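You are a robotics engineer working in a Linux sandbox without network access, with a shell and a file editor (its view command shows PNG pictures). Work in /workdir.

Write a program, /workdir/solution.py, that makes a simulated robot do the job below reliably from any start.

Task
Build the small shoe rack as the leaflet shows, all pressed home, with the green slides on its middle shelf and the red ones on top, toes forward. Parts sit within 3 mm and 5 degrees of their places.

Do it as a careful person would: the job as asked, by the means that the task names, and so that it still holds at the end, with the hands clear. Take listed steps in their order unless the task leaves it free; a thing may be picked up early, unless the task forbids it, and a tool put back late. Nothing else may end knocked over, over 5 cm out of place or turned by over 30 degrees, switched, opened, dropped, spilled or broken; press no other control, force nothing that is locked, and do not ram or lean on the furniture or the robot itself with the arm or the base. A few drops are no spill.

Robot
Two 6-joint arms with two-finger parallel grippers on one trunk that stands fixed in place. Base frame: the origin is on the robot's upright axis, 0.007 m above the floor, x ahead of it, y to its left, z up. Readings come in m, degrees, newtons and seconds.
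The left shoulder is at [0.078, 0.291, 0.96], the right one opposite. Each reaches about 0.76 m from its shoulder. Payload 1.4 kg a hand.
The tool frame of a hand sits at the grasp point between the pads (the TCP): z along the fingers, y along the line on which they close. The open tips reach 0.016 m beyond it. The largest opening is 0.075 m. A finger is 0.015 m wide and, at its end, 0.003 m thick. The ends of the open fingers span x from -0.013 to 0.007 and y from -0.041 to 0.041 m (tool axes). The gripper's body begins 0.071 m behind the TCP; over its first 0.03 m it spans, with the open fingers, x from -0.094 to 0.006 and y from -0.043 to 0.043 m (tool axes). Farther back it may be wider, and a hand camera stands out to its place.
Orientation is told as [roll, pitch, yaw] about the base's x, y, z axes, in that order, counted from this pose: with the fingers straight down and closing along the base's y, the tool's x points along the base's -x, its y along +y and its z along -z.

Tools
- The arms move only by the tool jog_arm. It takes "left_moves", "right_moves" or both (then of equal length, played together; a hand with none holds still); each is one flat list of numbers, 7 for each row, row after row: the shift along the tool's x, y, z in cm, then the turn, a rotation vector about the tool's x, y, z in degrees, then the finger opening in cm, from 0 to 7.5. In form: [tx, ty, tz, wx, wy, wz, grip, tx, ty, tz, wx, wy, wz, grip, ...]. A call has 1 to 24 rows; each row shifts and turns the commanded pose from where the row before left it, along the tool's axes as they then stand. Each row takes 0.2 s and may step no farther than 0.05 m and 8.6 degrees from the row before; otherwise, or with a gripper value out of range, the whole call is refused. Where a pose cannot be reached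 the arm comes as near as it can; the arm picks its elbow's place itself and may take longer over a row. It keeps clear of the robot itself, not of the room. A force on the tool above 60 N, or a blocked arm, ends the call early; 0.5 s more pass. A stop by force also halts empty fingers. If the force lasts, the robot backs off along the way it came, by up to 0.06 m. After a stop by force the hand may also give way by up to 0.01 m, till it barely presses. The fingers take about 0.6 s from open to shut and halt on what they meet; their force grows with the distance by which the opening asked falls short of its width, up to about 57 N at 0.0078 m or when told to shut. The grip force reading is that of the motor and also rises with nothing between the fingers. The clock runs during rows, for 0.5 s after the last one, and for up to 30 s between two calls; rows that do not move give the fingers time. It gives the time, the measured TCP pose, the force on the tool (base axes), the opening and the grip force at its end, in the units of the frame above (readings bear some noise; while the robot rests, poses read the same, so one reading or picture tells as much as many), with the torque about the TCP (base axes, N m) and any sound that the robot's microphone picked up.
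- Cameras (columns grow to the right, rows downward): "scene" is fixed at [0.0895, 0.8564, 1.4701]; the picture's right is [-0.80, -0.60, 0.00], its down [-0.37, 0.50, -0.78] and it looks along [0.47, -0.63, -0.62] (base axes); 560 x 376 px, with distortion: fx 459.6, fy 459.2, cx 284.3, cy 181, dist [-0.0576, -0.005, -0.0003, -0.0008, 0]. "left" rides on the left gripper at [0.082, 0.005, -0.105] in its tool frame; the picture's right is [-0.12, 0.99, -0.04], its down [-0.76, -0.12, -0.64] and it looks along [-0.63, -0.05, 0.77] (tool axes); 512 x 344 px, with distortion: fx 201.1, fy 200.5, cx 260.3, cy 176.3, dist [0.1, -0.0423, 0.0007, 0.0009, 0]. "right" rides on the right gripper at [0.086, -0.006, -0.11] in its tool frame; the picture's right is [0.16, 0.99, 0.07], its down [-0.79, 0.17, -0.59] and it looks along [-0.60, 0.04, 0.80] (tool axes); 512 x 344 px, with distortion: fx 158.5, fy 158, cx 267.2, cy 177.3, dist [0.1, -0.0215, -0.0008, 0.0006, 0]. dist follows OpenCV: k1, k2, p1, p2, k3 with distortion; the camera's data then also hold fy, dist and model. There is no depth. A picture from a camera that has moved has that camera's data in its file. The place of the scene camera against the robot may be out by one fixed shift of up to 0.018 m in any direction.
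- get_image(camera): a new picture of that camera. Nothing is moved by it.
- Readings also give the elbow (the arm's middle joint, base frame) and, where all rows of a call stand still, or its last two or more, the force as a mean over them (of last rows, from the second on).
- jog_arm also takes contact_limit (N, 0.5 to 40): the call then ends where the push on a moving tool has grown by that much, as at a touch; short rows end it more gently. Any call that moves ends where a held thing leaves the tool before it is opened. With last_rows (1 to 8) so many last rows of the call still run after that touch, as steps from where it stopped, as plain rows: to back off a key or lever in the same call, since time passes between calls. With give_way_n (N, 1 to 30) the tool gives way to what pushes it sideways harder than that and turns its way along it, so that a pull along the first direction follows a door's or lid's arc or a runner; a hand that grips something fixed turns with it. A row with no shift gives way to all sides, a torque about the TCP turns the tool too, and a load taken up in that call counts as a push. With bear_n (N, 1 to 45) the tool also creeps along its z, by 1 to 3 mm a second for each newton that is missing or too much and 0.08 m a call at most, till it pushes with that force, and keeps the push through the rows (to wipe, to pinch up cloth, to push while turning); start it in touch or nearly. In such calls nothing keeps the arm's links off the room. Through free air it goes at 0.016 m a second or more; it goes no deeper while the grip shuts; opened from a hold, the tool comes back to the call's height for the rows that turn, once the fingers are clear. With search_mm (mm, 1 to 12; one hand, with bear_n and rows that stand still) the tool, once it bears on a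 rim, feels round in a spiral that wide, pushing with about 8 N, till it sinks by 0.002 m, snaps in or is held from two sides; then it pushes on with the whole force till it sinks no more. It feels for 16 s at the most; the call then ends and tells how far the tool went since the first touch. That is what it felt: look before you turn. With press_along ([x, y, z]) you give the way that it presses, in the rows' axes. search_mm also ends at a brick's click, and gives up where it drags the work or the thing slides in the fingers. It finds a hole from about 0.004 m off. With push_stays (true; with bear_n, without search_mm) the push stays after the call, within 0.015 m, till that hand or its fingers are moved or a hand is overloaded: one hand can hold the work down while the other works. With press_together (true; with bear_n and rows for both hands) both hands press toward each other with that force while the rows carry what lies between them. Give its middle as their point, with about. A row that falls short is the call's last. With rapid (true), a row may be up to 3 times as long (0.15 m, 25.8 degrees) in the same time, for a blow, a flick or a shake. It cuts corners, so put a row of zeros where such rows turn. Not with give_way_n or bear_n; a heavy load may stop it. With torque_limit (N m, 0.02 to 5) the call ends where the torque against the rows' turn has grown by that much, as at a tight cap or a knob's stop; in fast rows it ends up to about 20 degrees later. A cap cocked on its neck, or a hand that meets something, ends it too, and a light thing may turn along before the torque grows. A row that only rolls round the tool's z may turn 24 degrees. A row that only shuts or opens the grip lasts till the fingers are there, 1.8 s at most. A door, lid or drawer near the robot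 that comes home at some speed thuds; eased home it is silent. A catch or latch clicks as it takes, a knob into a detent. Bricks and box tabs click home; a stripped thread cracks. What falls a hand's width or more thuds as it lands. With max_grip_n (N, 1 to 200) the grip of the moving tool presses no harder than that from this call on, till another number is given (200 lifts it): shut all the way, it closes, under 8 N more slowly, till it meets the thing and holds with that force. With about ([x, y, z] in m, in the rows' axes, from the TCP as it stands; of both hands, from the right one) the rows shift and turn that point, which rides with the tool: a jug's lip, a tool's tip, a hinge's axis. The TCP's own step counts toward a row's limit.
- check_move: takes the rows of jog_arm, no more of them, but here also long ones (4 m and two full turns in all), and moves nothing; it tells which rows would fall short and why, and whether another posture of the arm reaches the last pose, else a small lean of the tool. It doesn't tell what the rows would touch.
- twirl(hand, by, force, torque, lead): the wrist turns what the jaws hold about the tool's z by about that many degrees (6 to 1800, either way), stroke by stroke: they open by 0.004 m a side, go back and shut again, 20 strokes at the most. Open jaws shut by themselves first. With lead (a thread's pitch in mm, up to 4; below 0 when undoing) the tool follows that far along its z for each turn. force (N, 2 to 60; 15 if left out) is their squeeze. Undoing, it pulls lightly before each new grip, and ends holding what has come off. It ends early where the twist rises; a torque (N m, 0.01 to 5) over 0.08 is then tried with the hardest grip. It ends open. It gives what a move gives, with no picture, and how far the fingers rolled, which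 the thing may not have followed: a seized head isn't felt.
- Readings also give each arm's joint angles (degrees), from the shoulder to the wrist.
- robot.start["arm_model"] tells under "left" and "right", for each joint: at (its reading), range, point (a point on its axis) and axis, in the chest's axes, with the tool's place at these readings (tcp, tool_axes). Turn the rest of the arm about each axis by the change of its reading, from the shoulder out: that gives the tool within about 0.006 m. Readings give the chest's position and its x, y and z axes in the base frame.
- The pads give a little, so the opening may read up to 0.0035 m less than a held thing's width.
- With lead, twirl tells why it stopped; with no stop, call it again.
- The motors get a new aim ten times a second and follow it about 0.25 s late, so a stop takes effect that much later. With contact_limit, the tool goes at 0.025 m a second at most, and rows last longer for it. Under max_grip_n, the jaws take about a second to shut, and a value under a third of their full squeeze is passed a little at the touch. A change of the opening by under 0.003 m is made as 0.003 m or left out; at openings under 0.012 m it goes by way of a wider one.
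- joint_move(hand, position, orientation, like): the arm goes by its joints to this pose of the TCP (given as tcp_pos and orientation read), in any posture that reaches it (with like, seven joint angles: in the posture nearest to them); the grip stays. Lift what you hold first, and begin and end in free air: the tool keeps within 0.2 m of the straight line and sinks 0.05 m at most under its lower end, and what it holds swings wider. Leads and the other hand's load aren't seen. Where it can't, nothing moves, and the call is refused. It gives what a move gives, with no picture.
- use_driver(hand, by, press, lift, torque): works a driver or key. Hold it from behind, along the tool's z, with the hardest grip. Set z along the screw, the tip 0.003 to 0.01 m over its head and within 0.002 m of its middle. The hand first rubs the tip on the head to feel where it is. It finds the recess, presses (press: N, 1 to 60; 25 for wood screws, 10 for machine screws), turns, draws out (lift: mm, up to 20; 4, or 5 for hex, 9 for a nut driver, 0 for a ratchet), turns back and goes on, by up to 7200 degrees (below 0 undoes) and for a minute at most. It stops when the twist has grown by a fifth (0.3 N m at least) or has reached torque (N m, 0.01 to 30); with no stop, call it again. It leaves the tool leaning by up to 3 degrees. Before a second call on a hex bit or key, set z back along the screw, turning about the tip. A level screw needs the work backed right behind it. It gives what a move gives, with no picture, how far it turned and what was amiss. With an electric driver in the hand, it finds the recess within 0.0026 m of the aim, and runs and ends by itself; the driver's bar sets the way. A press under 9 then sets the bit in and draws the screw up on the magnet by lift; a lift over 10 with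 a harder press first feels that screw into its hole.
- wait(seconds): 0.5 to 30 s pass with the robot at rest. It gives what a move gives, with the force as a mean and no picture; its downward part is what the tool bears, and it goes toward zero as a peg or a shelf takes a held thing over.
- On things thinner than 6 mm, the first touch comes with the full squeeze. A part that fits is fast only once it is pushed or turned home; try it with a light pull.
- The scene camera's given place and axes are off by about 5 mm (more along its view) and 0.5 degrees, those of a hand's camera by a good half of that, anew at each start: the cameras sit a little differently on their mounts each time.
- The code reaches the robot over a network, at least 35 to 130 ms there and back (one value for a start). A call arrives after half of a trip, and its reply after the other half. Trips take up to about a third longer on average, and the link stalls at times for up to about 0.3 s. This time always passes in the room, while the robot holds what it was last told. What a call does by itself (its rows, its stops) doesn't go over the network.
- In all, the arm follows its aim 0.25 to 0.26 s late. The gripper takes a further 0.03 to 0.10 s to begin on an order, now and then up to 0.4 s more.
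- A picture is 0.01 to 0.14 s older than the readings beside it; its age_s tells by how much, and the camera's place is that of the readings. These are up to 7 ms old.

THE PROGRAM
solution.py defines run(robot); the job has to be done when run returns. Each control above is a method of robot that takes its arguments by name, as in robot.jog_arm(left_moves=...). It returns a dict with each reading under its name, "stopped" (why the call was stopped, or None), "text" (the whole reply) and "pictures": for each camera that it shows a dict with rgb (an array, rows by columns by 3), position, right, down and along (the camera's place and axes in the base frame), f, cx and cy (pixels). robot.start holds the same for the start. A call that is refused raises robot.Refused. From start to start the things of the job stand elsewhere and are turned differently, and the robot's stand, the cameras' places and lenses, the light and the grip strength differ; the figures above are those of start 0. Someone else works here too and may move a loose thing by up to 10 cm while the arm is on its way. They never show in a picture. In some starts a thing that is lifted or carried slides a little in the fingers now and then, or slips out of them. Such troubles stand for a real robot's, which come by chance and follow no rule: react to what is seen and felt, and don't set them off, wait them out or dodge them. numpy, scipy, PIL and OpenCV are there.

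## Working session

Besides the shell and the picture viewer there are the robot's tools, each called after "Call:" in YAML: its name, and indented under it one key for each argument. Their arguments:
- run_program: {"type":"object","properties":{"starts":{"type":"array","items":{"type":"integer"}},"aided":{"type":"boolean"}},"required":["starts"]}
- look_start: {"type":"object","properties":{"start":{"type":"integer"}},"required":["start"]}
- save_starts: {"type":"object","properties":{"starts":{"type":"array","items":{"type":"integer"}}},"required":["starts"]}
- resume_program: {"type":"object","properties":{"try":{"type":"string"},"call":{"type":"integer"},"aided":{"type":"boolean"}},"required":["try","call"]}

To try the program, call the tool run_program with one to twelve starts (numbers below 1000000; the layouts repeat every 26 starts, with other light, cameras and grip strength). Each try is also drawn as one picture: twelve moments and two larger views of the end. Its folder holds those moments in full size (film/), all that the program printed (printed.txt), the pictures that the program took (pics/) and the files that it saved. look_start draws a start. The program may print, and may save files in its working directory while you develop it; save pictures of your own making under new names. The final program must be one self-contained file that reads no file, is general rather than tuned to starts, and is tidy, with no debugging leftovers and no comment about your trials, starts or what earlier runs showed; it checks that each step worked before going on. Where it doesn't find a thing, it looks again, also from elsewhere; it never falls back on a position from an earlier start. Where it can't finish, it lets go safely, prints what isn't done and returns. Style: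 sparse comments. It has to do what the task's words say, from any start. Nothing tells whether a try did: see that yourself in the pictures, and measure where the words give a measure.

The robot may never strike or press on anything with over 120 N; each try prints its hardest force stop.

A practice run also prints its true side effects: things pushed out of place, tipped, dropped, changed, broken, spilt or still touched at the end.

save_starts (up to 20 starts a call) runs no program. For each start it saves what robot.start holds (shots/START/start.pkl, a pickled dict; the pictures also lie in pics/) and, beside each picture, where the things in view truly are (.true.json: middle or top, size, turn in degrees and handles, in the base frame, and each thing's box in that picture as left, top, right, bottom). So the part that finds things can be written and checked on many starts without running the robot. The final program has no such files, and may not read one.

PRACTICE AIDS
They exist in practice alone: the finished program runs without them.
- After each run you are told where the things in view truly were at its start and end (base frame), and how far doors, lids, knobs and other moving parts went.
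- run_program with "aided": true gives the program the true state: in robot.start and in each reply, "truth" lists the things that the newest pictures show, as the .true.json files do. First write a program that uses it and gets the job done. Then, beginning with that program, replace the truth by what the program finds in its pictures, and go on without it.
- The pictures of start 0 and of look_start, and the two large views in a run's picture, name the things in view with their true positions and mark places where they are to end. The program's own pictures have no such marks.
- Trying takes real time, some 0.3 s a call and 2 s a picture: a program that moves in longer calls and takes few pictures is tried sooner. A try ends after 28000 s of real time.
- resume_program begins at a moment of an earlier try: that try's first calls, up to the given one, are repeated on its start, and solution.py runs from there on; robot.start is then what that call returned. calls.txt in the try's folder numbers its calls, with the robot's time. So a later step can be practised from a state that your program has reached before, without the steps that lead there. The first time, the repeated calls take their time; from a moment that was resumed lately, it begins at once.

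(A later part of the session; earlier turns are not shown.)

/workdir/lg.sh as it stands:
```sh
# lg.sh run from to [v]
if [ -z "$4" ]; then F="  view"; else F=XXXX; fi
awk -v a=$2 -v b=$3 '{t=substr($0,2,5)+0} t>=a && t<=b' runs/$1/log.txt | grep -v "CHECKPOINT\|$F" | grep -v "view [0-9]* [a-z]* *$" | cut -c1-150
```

Call:
run_program:
  starts: [107,108,110,114,117,125,126,127,128,129]
  aided: true

```text
start 107: the program ran to its end; ended at 1276 s after 993 calls; force stops 0; side effects: none; picture: runs/034_start107/film.png
truly, at the start (base frame, m): small blue shelf middle [0.536, 0.178, 0.76], turned -82.0 degrees; small green slide middle [0.513, 0.577, 0.771], turned 5.0 degrees; small green slide middle [0.606, -0.2, 0.771], turned 1.0 degrees; small red slide middle [0.439, -0.227, 0.771], turned 1.0 degrees; small red slide middle [0.335, 0.549, 0.771], turned 5.0 degrees; small cream shelf middle [0.384, 0.426, 0.755], turned 7.0 degrees; small pink shelf middle [0.517, -0.077, 0.76], turned 7.0 degrees; short tube middle [0.41, 0.044, 0.819], turned 139.0 degrees; short tube middle [0.358, 0.042, 0.819], turned 84.0 degrees; short tube middle [0.407, 0.119, 0.819], turned 147.0 degrees; short tube middle [0.356, 0.118, 0.819], turned -152.0 degrees; short tube middle [0.405, 0.195, 0.819], turned 158.0 degrees; short tube middle [0.353, 0.193, 0.819], turned -136.0 degrees; short tube middle [0.402, 0.27, 0.819], turned -106.0 degrees; short tube middle [0.351, 0.268, 0.819], turned -6.0 degrees; tube block middle [0.38, 0.156, 0.758], turned 92.0 degrees
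truly, at the end (base frame, m): small blue shelf middle [0.541, 0.179, 0.76], turned -83.0 degrees; small green slide middle [0.549, 0.119, 0.943], turned -173.0 degrees; small green slide middle [0.534, 0.238, 0.943], turned -173.0 degrees; small red slide middle [0.55, 0.119, 1.083], turned -173.0 degrees; small red slide middle [0.535, 0.239, 1.083], turned -173.0 degrees; small cream shelf middle [0.541, 0.179, 0.9], turned -83.0 degrees; small pink shelf middle [0.541, 0.179, 1.04], turned 97.0 degrees; short tube middle [0.456, 0.318, 0.972], turned -175.0 degrees; short tube middle [0.492, 0.024, 0.972], turned 88.0 degrees; short tube middle [0.59, 0.334, 0.972], turned -148.0 degrees; short tube middle [0.626, 0.04, 0.972], turned -147.0 degrees; short tube middle [0.491, 0.024, 0.832], turned -152.0 degrees; short tube middle [0.457, 0.318, 0.832], turned -176.0 degrees; short tube middle [0.59, 0.334, 0.832], turned -58.0 degrees; short tube middle [0.625, 0.04, 0.832], turned 29.0 degrees; tube block middle [0.385, 0.155, 0.758], turned 92.0 degrees
DONE
[]
t 1276 cpu 173 calls 993

start 108: the program ran to its end; ended at 1138 s after 872 calls; force stops 0; side effects: none; picture: runs/034_start108/film.png
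truly, at the start (base frame, m): small blue shelf middle [0.597, 0.027, 0.772], turned -93.0 degrees; small green slide middle [0.497, 0.421, 0.782], turned 20.0 degrees; small green slide middle [0.583, -0.37, 0.782], turned -26.0 degrees; small red slide middle [0.437, -0.361, 0.782], turned -15.0 degrees; small red slide middle [0.668, 0.406, 0.782], turned -171.0 degrees; small cream shelf middle [0.534, -0.21, 0.772], turned -3.0 degrees; small pink shelf middle [0.592, 0.273, 0.772], turned -176.0 degrees; short tube middle [0.45, -0.081, 0.827], turned -48.0 degrees; short tube middle [0.402, -0.076, 0.827], turned 36.0 degrees; short tube middle [0.456, -0.011, 0.827], turned 125.0 degrees; short tube middle [0.408, -0.006, 0.827], turned -21.0 degrees; short tube middle [0.463, 0.059, 0.827], turned 8.0 degrees; short tube middle [0.415, 0.064, 0.827], turned -116.0 degrees; short tube middle [0.47, 0.129, 0.827], turned 24.0 degrees; short tube middle [0.422, 0.134, 0.827], turned -103.0 degrees
truly, at the end (base frame, m): small blue shelf middle [0.605, 0.02, 0.772], turned -89.0 degrees; small green slide middle [0.607, -0.037, 0.943], turned -178.0 degrees; small green slide middle [0.603, 0.077, 0.943], turned -178.0 degrees; small red slide middle [0.603, 0.076, 1.074], turned -179.0 degrees; small red slide middle [0.609, -0.035, 1.074], turned -179.0 degrees; small cream shelf middle [0.605, 0.02, 0.903], turned 91.0 degrees; small pink shelf middle [0.605, 0.02, 1.033], turned 91.0 degrees; short tube middle [0.671, -0.117, 0.839], turned -147.0 degrees; short tube middle [0.666, 0.159, 0.839], turned 118.0 degrees; short tube middle [0.545, -0.12, 0.839], turned 98.0 degrees; short tube middle [0.671, -0.117, 0.969], turned -30.0 degrees; short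 tube middle [0.54, 0.157, 0.839], turned 58.0 degrees; short tube middle [0.545, -0.12, 0.969], turned 176.0 degrees; short tube middle [0.539, 0.157, 0.969], turned 92.0 degrees; short tube middle [0.665, 0.16, 0.969], turned -95.0 degrees
DONE
[]
t 1138 cpu 157 calls 872

start 110: the program ran to its end; ended at 923 s after 701 calls; force stops 0; side effects: none; picture: runs/034_start110/film.png
truly, at the start (base frame, m): small blue shelf middle [0.426, 0.019, 0.775], turned 80.0 degrees; small green slide middle [0.366, 0.446, 0.784], turned -17.0 degrees; small green slide middle [0.388, -0.333, 0.784], turned -7.0 degrees; small red slide middle [0.522, 0.412, 0.784], turned 174.0 degrees; small red slide middle [0.221, -0.33, 0.784], turned 171.0 degrees; small cream shelf middle [0.364, 0.323, 0.769], turned 171.0 degrees; small pink shelf middle [0.348, -0.21, 0.775], turned 173.0 degrees; short tube middle [0.274, -0.046, 0.826], turned -25.0 degrees; short tube middle [0.231, -0.031, 0.826], turned -78.0 degrees; short tube middle [0.295, 0.018, 0.826], turned -58.0 degrees; short tube middle [0.252, 0.032, 0.826], turned -132.0 degrees; short tube middle [0.316, 0.081, 0.826], turned 110.0 degrees; short tube middle [0.273, 0.095, 0.826], turned 48.0 degrees; short tube middle [0.337, 0.144, 0.826], turned 86.0 degrees; short tube middle [0.294, 0.159, 0.826], turned 83.0 degrees; tube block middle [0.284, 0.057, 0.773], turned 72.0 degrees
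truly, at the end (base frame, m): small blue shelf middle [0.426, 0.018, 0.775], turned 80.0 degrees; small green slide middle [0.418, -0.035, 0.937], turned 170.0 degrees; small green slide middle [0.435, 0.071, 0.937], turned 170.0 degrees; small red slide middle [0.417, -0.035, 1.061], turned 170.0 degrees; small red slide middle [0.436, 0.071, 1.061], turned 170.0 degrees; small cream shelf middle [0.426, 0.018, 0.899], turned 80.0 degrees; small pink shelf middle [0.426, 0.018, 1.023], turned -100.0 degrees; short tube middle [0.39, 0.158, 0.962], turned 58.0 degrees; short tube middle [0.344, -0.1, 0.962], turned -130.0 degrees; short tube middle [0.462, -0.121, 0.962], turned -95.0 degrees; short tube middle [0.344, -0.101, 0.838], turned 162.0 degrees; short tube middle [0.39, 0.158, 0.838], turned 74.0 degrees; short tube middle [0.508, 0.137, 0.962], turned 131.0 degrees; short tube middle [0.462, -0.121, 0.838], turned 49.0 degrees; short tube middle [0.508, 0.137, 0.838], turned 167.0 degrees
DONE
[]
t 922 cpu 135 calls 701

start 114: the program ran to its end; ended at 1087 s after 820 calls; force stops 0; side effects: none; picture: runs/034_start114/film.png
truly, at the start (base frame, m): small blue shelf middle [0.468, 0.098, 0.774], turned -85.0 degrees; small green slide middle [0.499, -0.275, 0.784], turned -175.0 degrees; small green slide middle [0.454, 0.47, 0.784], turned -155.0 degrees; small red slide middle [0.303, -0.326, 0.784], turned 33.0 degrees; small red slide middle [0.213, 0.483, 0.784], turned 88.0 degrees; small cream shelf middle [0.399, 0.325, 0.774], turned -175.0 degrees; small pink shelf middle [0.441, -0.164, 0.774], turned -173.0 degrees; short tube middle [0.342, -0.021, 0.828], turned 21.0 degrees; short tube middle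 [0.294, -0.024, 0.828], turned 21.0 degrees; short tube middle [0.338, 0.048, 0.828], turned -86.0 degrees; short tube middle [0.291, 0.046, 0.828], turned 67.0 degrees; short tube middle [0.335, 0.118, 0.828], turned 107.0 degrees; short tube middle [0.287, 0.116, 0.828], turned -39.0 degrees; short tube middle [0.331, 0.188, 0.828], turned 170.0 degrees; short tube middle [0.283, 0.185, 0.828], turned -171.0 degrees; tube block middle [0.313, 0.082, 0.772], turned 93.0 degrees
truly, at the end (base frame, m): small blue shelf middle [0.46, 0.099, 0.774], turned -86.0 degrees; small green slide middle [0.457, 0.156, 0.944], turned -176.0 degrees; small green slide middle [0.465, 0.043, 0.944], turned -176.0 degrees; small red slide middle [0.465, 0.043, 1.074], turned -176.0 degrees; small red slide middle [0.456, 0.155, 1.074], turned -176.0 degrees; small cream shelf middle [0.46, 0.099, 0.904], turned 94.0 degrees; small pink shelf middle [0.46, 0.099, 1.034], turned -86.0 degrees; short tube middle [0.408, -0.042, 0.97], turned -24.0 degrees; short tube middle [0.388, 0.232, 0.97], turned 113.0 degrees; short tube middle [0.513, 0.241, 0.97], turned -25.0 degrees; short tube middle [0.532, -0.033, 0.97], turned 83.0 degrees; short tube middle [0.407, -0.042, 0.84], turned 154.0 degrees; short tube middle [0.388, 0.232, 0.84], turned -69.0 degrees; short tube middle [0.532, -0.033, 0.84], turned -114.0 degrees; short tube middle [0.513, 0.241, 0.84], turned -65.0 degrees
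DONE
['the green slide lies off its place']
t 1087 cpu 140 calls 820

start 117: the program ran to its end; ended at 1118 s after 855 calls; force stops 0; side effects: none; picture: runs/034_start117/film.png
truly, at the start (base frame, m): small blue shelf middle [0.532, -0.005, 0.774], turned -103.0 degrees; small green slide middle [0.495, 0.393, 0.785], turned -4.0 degrees; small green slide middle [0.644, 0.363, 0.785], turned 0.0 degrees; small red slide middle [0.291, -0.343, 0.785], turned -26.0 degrees; small red slide middle [0.462, -0.393, 0.785], turned -14.0 degrees; small cream shelf middle [0.526, 0.251, 0.774], turned 167.0 degrees; small pink shelf middle [0.407, -0.245, 0.774], turned 164.0 degrees; short tube middle [0.362, -0.072, 0.829], turned 126.0 degrees; short tube middle [0.315, -0.06, 0.829], turned -171.0 degrees; short tube middle [0.379, -0.003, 0.829], turned 29.0 degrees; short tube middle [0.332, 0.009, 0.829], turned -159.0 degrees; short tube middle [0.396, 0.066, 0.829], turned 130.0 degrees; short tube middle [0.349, 0.077, 0.829], turned -121.0 degrees; short tube middle [0.413, 0.135, 0.829], turned -142.0 degrees; short tube middle [0.365, 0.146, 0.829], turned -45.0 degrees; tube block middle [0.364, 0.037, 0.772], turned 76.0 degrees
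truly, at the end (base frame, m): small blue shelf middle [0.531, 0.0, 0.774], turned -103.0 degrees; small green slide middle [0.546, 0.054, 0.947], turned 167.0 degrees; small green slide middle [0.518, -0.056, 0.947], turned 168.0 degrees; small red slide middle [0.544, 0.055, 1.078], turned 168.0 degrees; small red slide middle [0.518, -0.056, 1.078], turned 167.0 degrees; small cream shelf middle [0.531, 0.0, 0.906], turned 77.0 degrees; small pink shelf middle [0.531, 0.0, 1.038], turned -103.0 degrees; short tube middle [0.438, -0.122, 0.973], turned 52.0 degrees; short tube middle [0.562, -0.15, 0.973], turned 145.0 degrees; short tube middle [0.5, 0.15, 0.973], turned 119.0 degrees; short tube middle [0.439, -0.122, 0.842], turned -172.0 degrees; short tube middle [0.5, 0.15, 0.842], turned 131.0 degrees; short tube middle [0.624, 0.121, 0.973], turned -90.0 degrees; short tube middle [0.563, -0.15, 0.842], turned 99.0 degrees; short tube middle [0.624, 0.122, 0.842], turned 46.0 degrees
DONE
['the green slide lies off its place', 'the green slide lies off its place']
t 1118 cpu 146 calls 855

start 125: the program ran to its end; ended at 997 s after 715 calls; force stops 0; side effects: none; picture: runs/034_start125/film.png
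truly, at the start (base frame, m): small blue shelf middle [0.434, 0.135, 0.758], turned -74.0 degrees; small green slide middle [0.187, 0.508, 0.769], turned -180.0 degrees; small green slide middle [0.562, -0.217, 0.769], turned 17.0 degrees; small red slide middle [0.385, -0.266, 0.769], turned 2.0 degrees; small red slide middle [0.364, 0.524, 0.769], turned 7.0 degrees; small cream shelf middle [0.327, 0.383, 0.758], turned 8.0 degrees; small pink shelf middle [0.438, -0.117, 0.758], turned -166.0 degrees; short tube middle [0.322, -0.005, 0.814], turned 11.0 degrees; short tube middle [0.274, -0.016, 0.814], turned 59.0 degrees; short tube middle [0.306, 0.065, 0.814], turned -100.0 degrees; short tube middle [0.258, 0.054, 0.814], turned -168.0 degrees; short tube middle [0.29, 0.135, 0.814], turned 118.0 degrees; short tube middle [0.242, 0.124, 0.814], turned 68.0 degrees; short tube middle [0.274, 0.205, 0.814], turned 158.0 degrees; short tube middle [0.226, 0.194, 0.814], turned -108.0 degrees; tube block middle [0.274, 0.095, 0.756], turned 103.0 degrees
truly, at the end (base frame, m): small blue shelf middle [0.438, 0.133, 0.758], turned -75.0 degrees; small green slide middle [0.454, 0.078, 0.934], turned -164.0 degrees; small green slide middle [0.423, 0.189, 0.934], turned -165.0 degrees; small red slide middle [0.454, 0.078, 1.067], turned -164.0 degrees; small red slide middle [0.424, 0.189, 1.067], turned -165.0 degrees; small cream shelf middle [0.438, 0.133, 0.892], turned -74.0 degrees; small pink shelf middle [0.438, 0.133, 1.026], turned -75.0 degrees; short tube middle [0.414, -0.021, 0.961], turned -47.0 degrees; short tube middle [0.338, 0.252, 0.961], turned 167.0 degrees; short tube middle [0.463, 0.287, 0.961], turned -22.0 degrees; short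 tube middle [0.538, 0.014, 0.961], turned -135.0 degrees; short tube middle [0.414, -0.021, 0.827], turned -149.0 degrees; short tube middle [0.339, 0.252, 0.827], turned 11.0 degrees; short tube middle [0.538, 0.013, 0.827], turned -139.0 degrees; short tube middle [0.463, 0.286, 0.827], turned 16.0 degrees
DONE
['the green slide has moved']
t 997 cpu 168 calls 715

start 126: the program ran to its end; ended at 1008 s after 769 calls; force stops 0; side effects: none; picture: runs/034_start126/film.png
truly, at the start (base frame, m): small blue shelf middle [0.455, 0.172, 0.766], turned -80.0 degrees; small green slide middle [0.302, 0.546, 0.776], turned -158.0 degrees; small green slide middle [0.436, -0.224, 0.776], turned 27.0 degrees; small red slide middle [0.577, -0.178, 0.776], turned -143.0 degrees; small red slide middle [0.447, 0.588, 0.776], turned 8.0 degrees; small cream shelf middle [0.359, 0.426, 0.766], turned -163.0 degrees; small pink shelf middle [0.484, -0.069, 0.766], turned -167.0 degrees; short tube middle [0.363, 0.04, 0.819], turned 134.0 degrees; short tube middle [0.316, 0.032, 0.819], turned 149.0 degrees; short tube middle [0.351, 0.107, 0.819], turned -59.0 degrees; short tube middle [0.305, 0.1, 0.819], turned 131.0 degrees; short tube middle [0.34, 0.175, 0.819], turned -179.0 degrees; short tube middle [0.294, 0.167, 0.819], turned -142.0 degrees; short tube middle [0.329, 0.243, 0.819], turned 120.0 degrees; short tube middle [0.283, 0.235, 0.819], turned 93.0 degrees; tube block middle [0.323, 0.137, 0.764], turned 99.0 degrees
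truly, at the end (base frame, m): small blue shelf middle [0.457, 0.172, 0.766], turned -80.0 degrees; small green slide middle [0.468, 0.117, 0.933], turned -170.0 degrees; small green slide middle [0.449, 0.225, 0.933], turned -170.0 degrees; small red slide middle [0.467, 0.118, 1.06], turned -170.0 degrees; small red slide middle [0.447, 0.225, 1.06], turned -170.0 degrees; small cream shelf middle [0.457, 0.172, 0.893], turned 100.0 degrees; small pink shelf middle [0.457, 0.172, 1.021], turned -80.0 degrees; short tube middle [0.373, 0.294, 0.958], turned 105.0 degrees; short tube middle [0.419, 0.028, 0.958], turned 164.0 degrees; short tube middle [0.494, 0.315, 0.958], turned -73.0 degrees; short tube middle [0.541, 0.049, 0.958], turned 147.0 degrees; short tube middle [0.419, 0.028, 0.831], turned 122.0 degrees; short tube middle [0.373, 0.294, 0.831], turned -126.0 degrees; short tube middle [0.494, 0.315, 0.831], turned 180.0 degrees; short tube middle [0.54, 0.049, 0.831], turned 93.0 degrees; tube block middle [0.326, 0.136, 0.764], turned 99.0 degrees
DONE
['the green slide lies off its place']
t 1008 cpu 153 calls 769

start 127: the program ran to its end; ended at 574 s after 467 calls; force stops 1, the hardest at 82 N; side effects: none; picture: runs/034_start127/film.png
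truly, at the start (base frame, m): small blue shelf middle [0.537, 0.07, 0.774], turned -97.0 degrees; small green slide middle [0.539, -0.299, 0.785], turned -10.0 degrees; small green slide middle [0.338, -0.291, 0.785], turned 175.0 degrees; small red slide middle [0.438, 0.471, 0.785], turned -175.0 degrees; small red slide middle [0.631, 0.44, 0.785], turned 154.0 degrees; small cream shelf middle [0.513, 0.321, 0.774], turned 173.0 degrees; small pink shelf middle [0.453, -0.166, 0.774], turned 173.0 degrees; short tube middle [0.348, 0.187, 0.831], turned -6.0 degrees; short tube middle [0.398, 0.187, 0.831], turned -153.0 degrees; short tube middle [0.348, 0.115, 0.831], turned -95.0 degrees; short tube middle [0.398, 0.114, 0.831], turned -88.0 degrees; short tube middle [0.348, 0.042, 0.831], turned -23.0 degrees; short tube middle [0.397, 0.042, 0.831], turned -7.0 degrees; short tube middle [0.347, -0.031, 0.831], turned 44.0 degrees; short tube middle [0.397, -0.031, 0.831], turned -14.0 degrees; tube block middle [0.373, 0.078, 0.772], turned -90.0 degrees
truly, at the end (base frame, m): small blue shelf middle [0.565, 0.051, 0.774], turned -90.0 degrees; small green slide middle [0.539, -0.299, 0.785], turned -10.0 degrees; small green slide middle [0.566, -0.006, 0.951], turned 180.0 degrees; small red slide middle [0.438, 0.471, 0.785], turned -175.0 degrees; small red slide middle [0.631, 0.44, 0.785], turned 154.0 degrees; small cream shelf middle [0.565, 0.051, 0.909], turned 90.0 degrees; small pink shelf middle [0.452, -0.174, 0.774], turned 171.0 degrees; short tube middle [0.63, -0.092, 0.843], turned 14.0 degrees; short tube middle [0.63, 0.194, 0.843], turned -94.0 degrees; short tube middle [0.5, 0.194, 0.843], turned -110.0 degrees; short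 tube middle [0.499, -0.092, 0.843], turned 167.0 degrees; short tube middle [0.348, 0.042, 0.831], turned -23.0 degrees; short tube middle [0.398, 0.041, 0.831], turned -8.0 degrees; short tube middle [0.348, -0.031, 0.831], turned 44.0 degrees; short tube middle [0.397, -0.031, 0.831], turned -14.0 degrees
FAILED at 6 Trouble('no hand can take the green slide')
['a move ended early: stopped in row 6 (right hand):', 'the green slide lies off its place', 'no hand can take the green slide', 'no hand can take the green slide', 'no hand can take the green slide', 'no hand can take the green slide', 'no hand can take the green slide', 'no hand can take the green slide']
t 574 cpu 97 calls 467

start 128: the program ran to its end; ended at 1077 s after 794 calls; force stops 0; side effects: none; picture: runs/034_start128/film.png
truly, at the start (base frame, m): small blue shelf middle [0.468, 0.116, 0.775], turned 83.0 degrees; small green slide middle [0.282, -0.264, 0.785], turned 6.0 degrees; small green slide middle [0.5, 0.516, 0.785], turned 5.0 degrees; small red slide middle [0.43, -0.271, 0.785], turned -169.0 degrees; small red slide middle [0.35, 0.515, 0.785], turned 41.0 degrees; small cream shelf middle [0.418, 0.379, 0.775], turned -172.0 degrees; small pink shelf middle [0.374, -0.127, 0.775], turned 173.0 degrees; short tube middle [0.298, 0.015, 0.83], turned 97.0 degrees; short tube middle [0.251, 0.026, 0.83], turned -1.0 degrees; short tube middle [0.313, 0.085, 0.83], turned 145.0 degrees; short tube middle [0.265, 0.095, 0.83], turned -171.0 degrees; short tube middle [0.328, 0.155, 0.83], turned 40.0 degrees; short tube middle [0.28, 0.165, 0.83], turned -22.0 degrees; short tube middle [0.343, 0.225, 0.83], turned 35.0 degrees; short tube middle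 [0.295, 0.235, 0.83], turned 155.0 degrees; tube block middle [0.297, 0.125, 0.773], turned 78.0 degrees
truly, at the end (base frame, m): small blue shelf middle [0.467, 0.114, 0.775], turned 83.0 degrees; small green slide middle [0.473, 0.17, 0.948], turned 174.0 degrees; small green slide middle [0.462, 0.058, 0.948], turned 174.0 degrees; small red slide middle [0.474, 0.171, 1.081], turned 174.0 degrees; small red slide middle [0.461, 0.058, 1.081], turned 174.0 degrees; small cream shelf middle [0.467, 0.114, 0.907], turned -97.0 degrees; small pink shelf middle [0.467, 0.114, 1.04], turned -97.0 degrees; short tube middle [0.387, -0.018, 0.975], turned 43.0 degrees; short tube middle [0.419, 0.261, 0.975], turned 109.0 degrees; short tube middle [0.546, 0.246, 0.975], turned -135.0 degrees; short tube middle [0.514, -0.033, 0.975], turned -151.0 degrees; short tube middle [0.387, -0.018, 0.843], turned -30.0 degrees; short tube middle [0.419, 0.261, 0.843], turned -18.0 degrees; short tube middle [0.546, 0.246, 0.843], turned 115.0 degrees; short tube middle [0.514, -0.033, 0.843], turned -125.0 degrees; tube block middle [0.299, 0.124, 0.773], turned 78.0 degrees
DONE
['the green slide has moved', 'the green slide lies off its place']
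t 1077 cpu 187 calls 794

start 129: the program ran to its end; ended at 1290 s after 932 calls; force stops 0; side effects: none; picture: runs/034_start129/film.png
truly, at the start (base frame, m): small blue shelf middle [0.516, 0.111, 0.769], turned -106.0 degrees; small green slide middle [0.344, 0.522, 0.779], turned -180.0 degrees; small green slide middle [0.584, 0.494, 0.779], turned 14.0 degrees; small red slide middle [0.384, -0.286, 0.779], turned 8.0 degrees; small red slide middle [0.545, -0.288, 0.779], turned 167.0 degrees; small cream shelf middle [0.486, -0.151, 0.769], turned 1.0 degrees; small pink shelf middle [0.49, 0.364, 0.769], turned 176.0 degrees; short tube middle [0.367, 0.024, 0.824], turned 83.0 degrees; short tube middle [0.319, 0.027, 0.824], turned 158.0 degrees; short tube middle [0.371, 0.095, 0.824], turned -112.0 degrees; short tube middle [0.323, 0.097, 0.824], turned 150.0 degrees; short tube middle [0.375, 0.165, 0.824], turned -141.0 degrees; short tube middle [0.327, 0.168, 0.824], turned -129.0 degrees; short tube middle [0.379, 0.235, 0.824], turned 49.0 degrees; short tube middle [0.331, 0.238, 0.824], turned -11.0 degrees; tube block middle [0.349, 0.131, 0.767], turned 87.0 degrees
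truly, at the end (base frame, m): small blue shelf middle [0.515, 0.11, 0.769], turned -105.0 degrees; small green slide middle [0.501, 0.055, 0.941], turned 166.0 degrees; small green slide middle [0.529, 0.164, 0.941], turned 166.0 degrees; small red slide middle [0.502, 0.056, 1.072], turned 166.0 degrees; small red slide middle [0.529, 0.165, 1.072], turned 166.0 degrees; small cream shelf middle [0.515, 0.11, 0.9], turned 76.0 degrees; small pink shelf middle [0.515, 0.11, 1.031], turned 75.0 degrees; short tube middle [0.611, 0.229, 0.836], turned -167.0 degrees; short tube middle [0.541, -0.04, 0.836], turned 104.0 degrees; short tube middle [0.419, -0.008, 0.836], turned 177.0 degrees; short tube middle [0.541, -0.04, 0.967], turned 122.0 degrees; short tube middle [0.488, 0.26, 0.836], turned 165.0 degrees; short tube middle [0.611, 0.229, 0.967], turned -22.0 degrees; short tube middle [0.488, 0.26, 0.967], turned 143.0 degrees; short tube middle [0.419, -0.008, 0.967], turned 22.0 degrees; tube block middle [0.351, 0.131, 0.767], turned 86.0 degrees
DONE
['the green slide lies off its place', 'the green slide lies off its place', 'the red slide lies off its place']
t 1290 cpu 214 calls 932
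```

```bash
cd /workdir; cat /tmp/mock.out | cut -c1-150; sh lg.sh 034_start127 200 580 | cut -c1-200 | grep -v "slip\|draw_back" | tail -42; python t23.py 034
```

```text
0 r41 l29 r17 l11 r45 | l36 | l14 l25 | r53 (25N) l42 r35 l24 l14 r89 | r14 l56 | r32 l45 | 480s sim 76s cpu
1 l53 (27N) r29 l23 r17 l14 r90 | l14 l37 | r24 r52 | l71 (25N) r41 l42 r29 r14 l89 | l48 | r-20 r49 r72 | 507s sim 56s cpu
2 l47 r41 l17 r11 l14 r90 | r48 | r0 r37 | l78 (27N) r65 l36 r29 r14 l90 | l14 l60 | l24 r56 | 519s sim 155s cpu
3 l47 l29 l24 l11 l38 | l24 l25 | r24 l15 | l72 l42 l42 l30 r14 l89 | r14 l48 | l0 l45 | 514s sim 162s cpu
4 l47 r47 r17 l17 r14 l90 | l0 r48 | r24 l40 | l77 r72 (26N) r42 l35 l14 r89 | l52 l72 | r0 l56 | 534s sim 68s cpu
5 l41 r23 l17 r11 l14 r90 | r32 | l32 l49 | l72 r41 l36 r23 r14 l89 | l14 l56 | r0 r44 | 501s sim 71s cpu
6 l23 r29 l11 r11 l17 | l14 l25 | r24 l24 | l30 r29 l24 r29 r14 l89 | l48 | r-20 l40 | 483s sim 80s cpu
7 r41 l29 r11 r23 l41 | r14 r33 | l32 r32 | r59 l48 r29 r35 r14 l89 | l14 r48 | r44 r41 | 520s sim 65s cpu
8 l35 r11 l11 r11 r41 | l32 | r24 | l47 r30 l29 r36 l14 r89 | l44 | r0 r48 | 431s sim 79s cpu
9 l29 r23 l11 r11 r41 | r24 l40 | r-20 r25 | l47 r30 l23 l47 l14 r89 | l14 l41 | l32 l49 | 504s sim 120s cpu
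10 l41 l30 l17 l11 l41 | l24 | r14 l36 | l60 l30 r29 l24 r14 l89 | r14 l48 | l14 l41 | 476s sim 121s cpu
11 l17 r17 l11 r11 l26 | l36 | l14 l25 | l48 r35 l24 r23 r14 l89 | r0 r45 | r44 l48 | 490s sim 134s cpu
12 r29 l29 r11 l11 l14 r90 | r14 r33 | r38 r25 | r53 l42 r29 r47 r14 l89 | l14 r52 | l-20 r44 | 535s sim 187s cpu
13 l41 r29 l11 r11 l36 | l14 l33 | l32 l45 | l78 r41 l36 r29 r14 l89 | r14 l53 | r24 l60 | 512s sim 195s cpu
14 r41 r29 r17 r11 r0 | l14 r32 | r32 r25 | r72 (27N) r48 r42 r36 l14 r89 | r48 | l14 r44 | 504s sim 182s cpu
15 l41 l29 l18 l11 r14 l41 | l24 | r14 l24 | l53 (26N) l42 l36 l24 l14 r89 | r24 l48 | l24 l36 | 504s sim 180s cpu
16 l35 r17 l11 r11 l-12 | l32 | r24 | l60 r35 l30 r23 r41 | l48 | r48 | 402s sim 75s cpu
17 l23 l17 l11 l11 l-6 | l14 | r14 l15 | l42 l30 l30 l42 r14 l89 | l14 l37 | r24 l37 | 478s sim 140s cpu
18 r35 l29 r17 l11 l-6 | l14 l33 | r14 l24 | r41 l48 r29 l30 r14 l89 | l48 | r14 l44 | 483s sim 108s cpu
19 r41 r17 l17 r11 r-17 | r25 | r14 r15 | r59 (27N) r29 r41 r17 r14 l90 | l14 r48 | l32 r48 | 509s sim 197s cpu
20 r59 r41 r23 r11 r14 l90 | r36 | l14 r32 | r66 (23N) r72 r48 r30 l14 r89 | l44 r53 | r46 | 518s sim 113s cpu
21 l29 l17 l11 l11 l23 | l14 | r24 l32 | l48 l24 r29 l24 r14 l89 | r14 l48 | l24 l37 | 490s sim 148s cpu
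22 l29 l18 l11 l11 l32 | l14 | r24 l0 | l42 l23 l30 l48 r14 l89 | r14 l48 | l24 l33 | 496s sim 162s cpu
23 l59 (27N) l36 l29 l11 l14 r90 | r40 | r24 l32 | r65 l66 r35 l30 r14 l89 | l24 l56 | l48 | 476s sim 80s cpu
24 l35 l35 l11 l11 l-3 | l14 l25 | r14 l14 | l54 l36 r35 l30 r14 l89 | r14 l44 | l14 l41 | 499s sim 139s cpu
25 l29 r29 l11 l11 r38 | l24 | l32 l25 | l47 r60 l29 l29 l14 r89 | r14 l44 | r14 l44 | 487s sim 170s cpu
==> /tmp/e0 <==

==> /tmp/e1 <==
[  355 #297] seen [-0.5  0.3 -7. ] [ 0.4  0.4 -5.5] [-0.5 -0.  -6.6] [ 0.4 -0.  -5.1] [-0.4 -2.7  0. ] aim [0. 0.]
[  356 #300] seen [ -0.6   0.3 -11.4] [ 0.3  0.4 -9.4] [ -0.5  -0.  -11. ] [ 0.3 -0.  -9. ] [-1.7 -1.8  0.5] aim [0. 0.]
[  356 #300] > release right
[  371 #305] push left 30.20020779302726 [0.003 0.    0.016]
[  382 #313] push miss [0.1 0.5 0.1] [-0.03  0.15  0.09]
[  384 #314] push right 39.27520179976395 [0.003 0.    0.016]
[  392 #320] push miss [0.8 0.1 1. ] [-0.16  0.15 -0.08]
[  397 #322] ROBOT None ['heard: snap']
[  402 #326] STEP 5 a green slide
[  408 #327] > take right green slide4 tilt 45
[  413 #330] ROBOT stopped in row 6 (right hand): the force on the tool passed its limit at 82 N (the readings are from after the stop) (hand on the r
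[  413 #331] TROUBLE a move ended early: stopped in row 6 (right hand): the force on the tool passed its limit at 82 N (the readings are from after th
[  415 #333] ROBOT refused it found no way there; nothing moved
[  427 #340] > take right green slide4 tilt 45
[  434 #350] grip miss [ 2.1 -0.7 -0.5] [ 0.04  0.33 -0.39]
[  438 #352] width 0.0441 0.058144564940304656
[  446 #357] > watch left  
[  455 #365] seen [-0.1 -2.2  2.9] [-0.1 -2.   3.3] [ 2.2  1.9 -0.2] aim [0. 0.]
[  458 #368] seen [ 0.6 -0.5  3.8] [ 0.6 -0.2  4. ] [ 4.4  3.7 -0.7] aim [0. 0.]
[  460 #371] seen [ 1.  -0.   0.6] [1.  0.2 0.3] [ 2.1  2.1 -0.2] aim [0. 0.]
[  460 #371] > release right cream shelf0
[  465 #377] slide off [-2.6 -1.1 -0.3] [ 0.14 -0.22 -0.29]
[  465 #377] TROUBLE the green slide lies off its place
[  476 #384] > take right green slide4 tilt 49
[  482 #393] grip miss [-1.9  1.6 -0.8] [-0.42 -0.06 -0.08]
[  487 #395] width 0.0461 0.05814855879983624
[  490 #398] > watch left  
[  500 #406] seen [-0.5  1.7  8.7] [-0.5  1.4  8.5] [-0.4  1.  -0.3] aim [0. 0.]
[  503 #409] seen [-0.9  0.1  2.8] [-0.9 -1.1  2.5] [ 0.   0.2 -0.1] aim [0. 0.]
[  507 #412] seen [0.2 1.1 3.8] [0.2 1.2 2.8] [-0.3 -0.3  0.1] aim [0. 0.]
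[  509 #415] seen [0.6 0.5 0.1] [ 0.6  0.5 -0. ] [-0.1 -0.6  1.9] aim [0. 0.]
[  509 #415] > release right cream shelf0
[  514 #421] slide off [-1.7 -1.3 -0.2] [ 0.13 -0.15 -0.18]
[  514 #421] STEP 6 a green slide
[  514 #421] TROUBLE no hand can take the green slide
[  522 #427] TROUBLE no hand can take the green slide
[  529 #433] TROUBLE no hand can take the green slide
[  536 #439] TROUBLE no hand can take the green slide
[  542 #445] TROUBLE no hand can take the green slide
[  549 #451] TROUBLE no hand can take the green slide
[  556 #457] TROUBLE no hand can take the green slide
[  563 #463] Traceback (most recent call last):
1 42
   seen-true [0.03 0.07] [0.98 0.71] [3.22 2.19]
   after-true [-0.07  0.04] [0.72 0.4 ] [1.74 0.96]
   true move [-0.85  0.36] [0.72 0.71] [2.19 2.88]
   est move [-0.95  0.32] [0.78 0.73] [2.44 2.37]
   seen [ 0.08 -0.1 ] [0.57 0.55] [1.46 1.06]
   after [-0.87  0.22] [0.9  0.67] [2.4 2. ]
   final true [-0.8   0.19] [1.04 0.81] [3.04 1.82]
-1 4
   seen-true [ 0.15 -0.45] [0.21 0.5 ] [0.4  1.28]
   after-true [-0.28 -0.21] [0.48 0.3 ] [0.7  0.72]
   true move [-0.45 -0.79] [0.46 0.46] [1.   1.16]
   est move [-0.88 -0.56] [0.67 0.41] [1.6 1. ]
   seen [-0.04 -0.12] [0.8  0.44] [1.05 0.6 ]
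   after [-0.93 -0.68] [1.28 0.56] [2.6 1.3]
   final true [-0.65 -0.46] [0.93 0.81] [2.   1.16]
```

```bash
cd /workdir && ls && wc -l src/*.py && cat build.py && cat x1.py && cat lg.sh
```

```text
build.py
dev.py
ed.py
lg.sh
mock.py
mockall.sh
mv.py
off.py
old
pics
runs
sheet.py
shots
solution.py
src
start0
t1.py
t10.py
t11.py
t12.py
t13.py
t14.py
t15.py
t16.py
t17.py
t18.py
t19.py
t2.py
t20.py
t21.py
t22.py
t23.py
t3.py
t4.py
t5.py
t6.py
t7.py
t8.py
t9.py
tr.py
v
x1.py
x2.py
x3.py
   225 src/arms.py
   167 src/cam.py
   103 src/devhooks.py
   188 src/eyes.py
   330 src/job.py
   197 src/kin.py
   226 src/plan.py
   183 src/shapes.py
   443 src/world.py
  2062 total
"""build.py [experiment.py [checkpoint.pkl]]"""
import sys,base64,zlib,pickle
s=''.join(open(f'/workdir/src/{m}.py').read() for m in 'kin shapes cam world arms eyes plan job'.split())
if len(sys.argv)>1:
    s+=open('/workdir/src/devhooks.py').read()+open(sys.argv[1]).read()
    if len(sys.argv)>2:
        b=open(sys.argv[2],'rb').read();s+='\nRESUME = %r\n'%base64.b64encode(zlib.compress(b));print('call',pickle.loads(b)['call'])
else:
    s=''.join(l for l in s.splitlines(True) if not l.lstrip().startswith('log('))
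compile(s,'solution.py','exec');open('/workdir/solution.py','w').write(s)
FIRST, LAST = 0, 14
def run(robot):
    trace(Job, 'take', 'watch', 'release', 'hand_over', 'put_down', 'draw_back')
    olower = Job.lower
    def lower(j, *a):
        checkpoint(j, 's%d' % n); return olower(j, *a)
    Job.lower = lower; n = -1
    try:
        job = dev_job(robot)
        for n, (name, f, a) in list(enumerate(job.steps()))[FIRST:LAST]:
            checkpoint(job, n); log('STEP', n, name); job.attempt(f, *a)
        checkpoint(job, LAST); job.let_go(); print('DONE')
    except Exception as e: log(traceback.format_exc()); print('FAILED at', n, repr(e)); job.let_go()
    print([l.split('TROUBLE')[1].strip()[:50] for l in open('log.txt') if 'TROUBLE' in l][:8])
    finish()
# lg.sh run from to [v]
if [ -z "$4" ]; then F="  view"; else F=XXXX; fi
awk -v a=$2 -v b=$3 '{t=substr($0,2,5)+0} t>=a && t<=b' runs/$1/log.txt | grep -v "CHECKPOINT\|$F" | grep -v "view [0-9]* [a-z]* *$" | cut -c1-150
```

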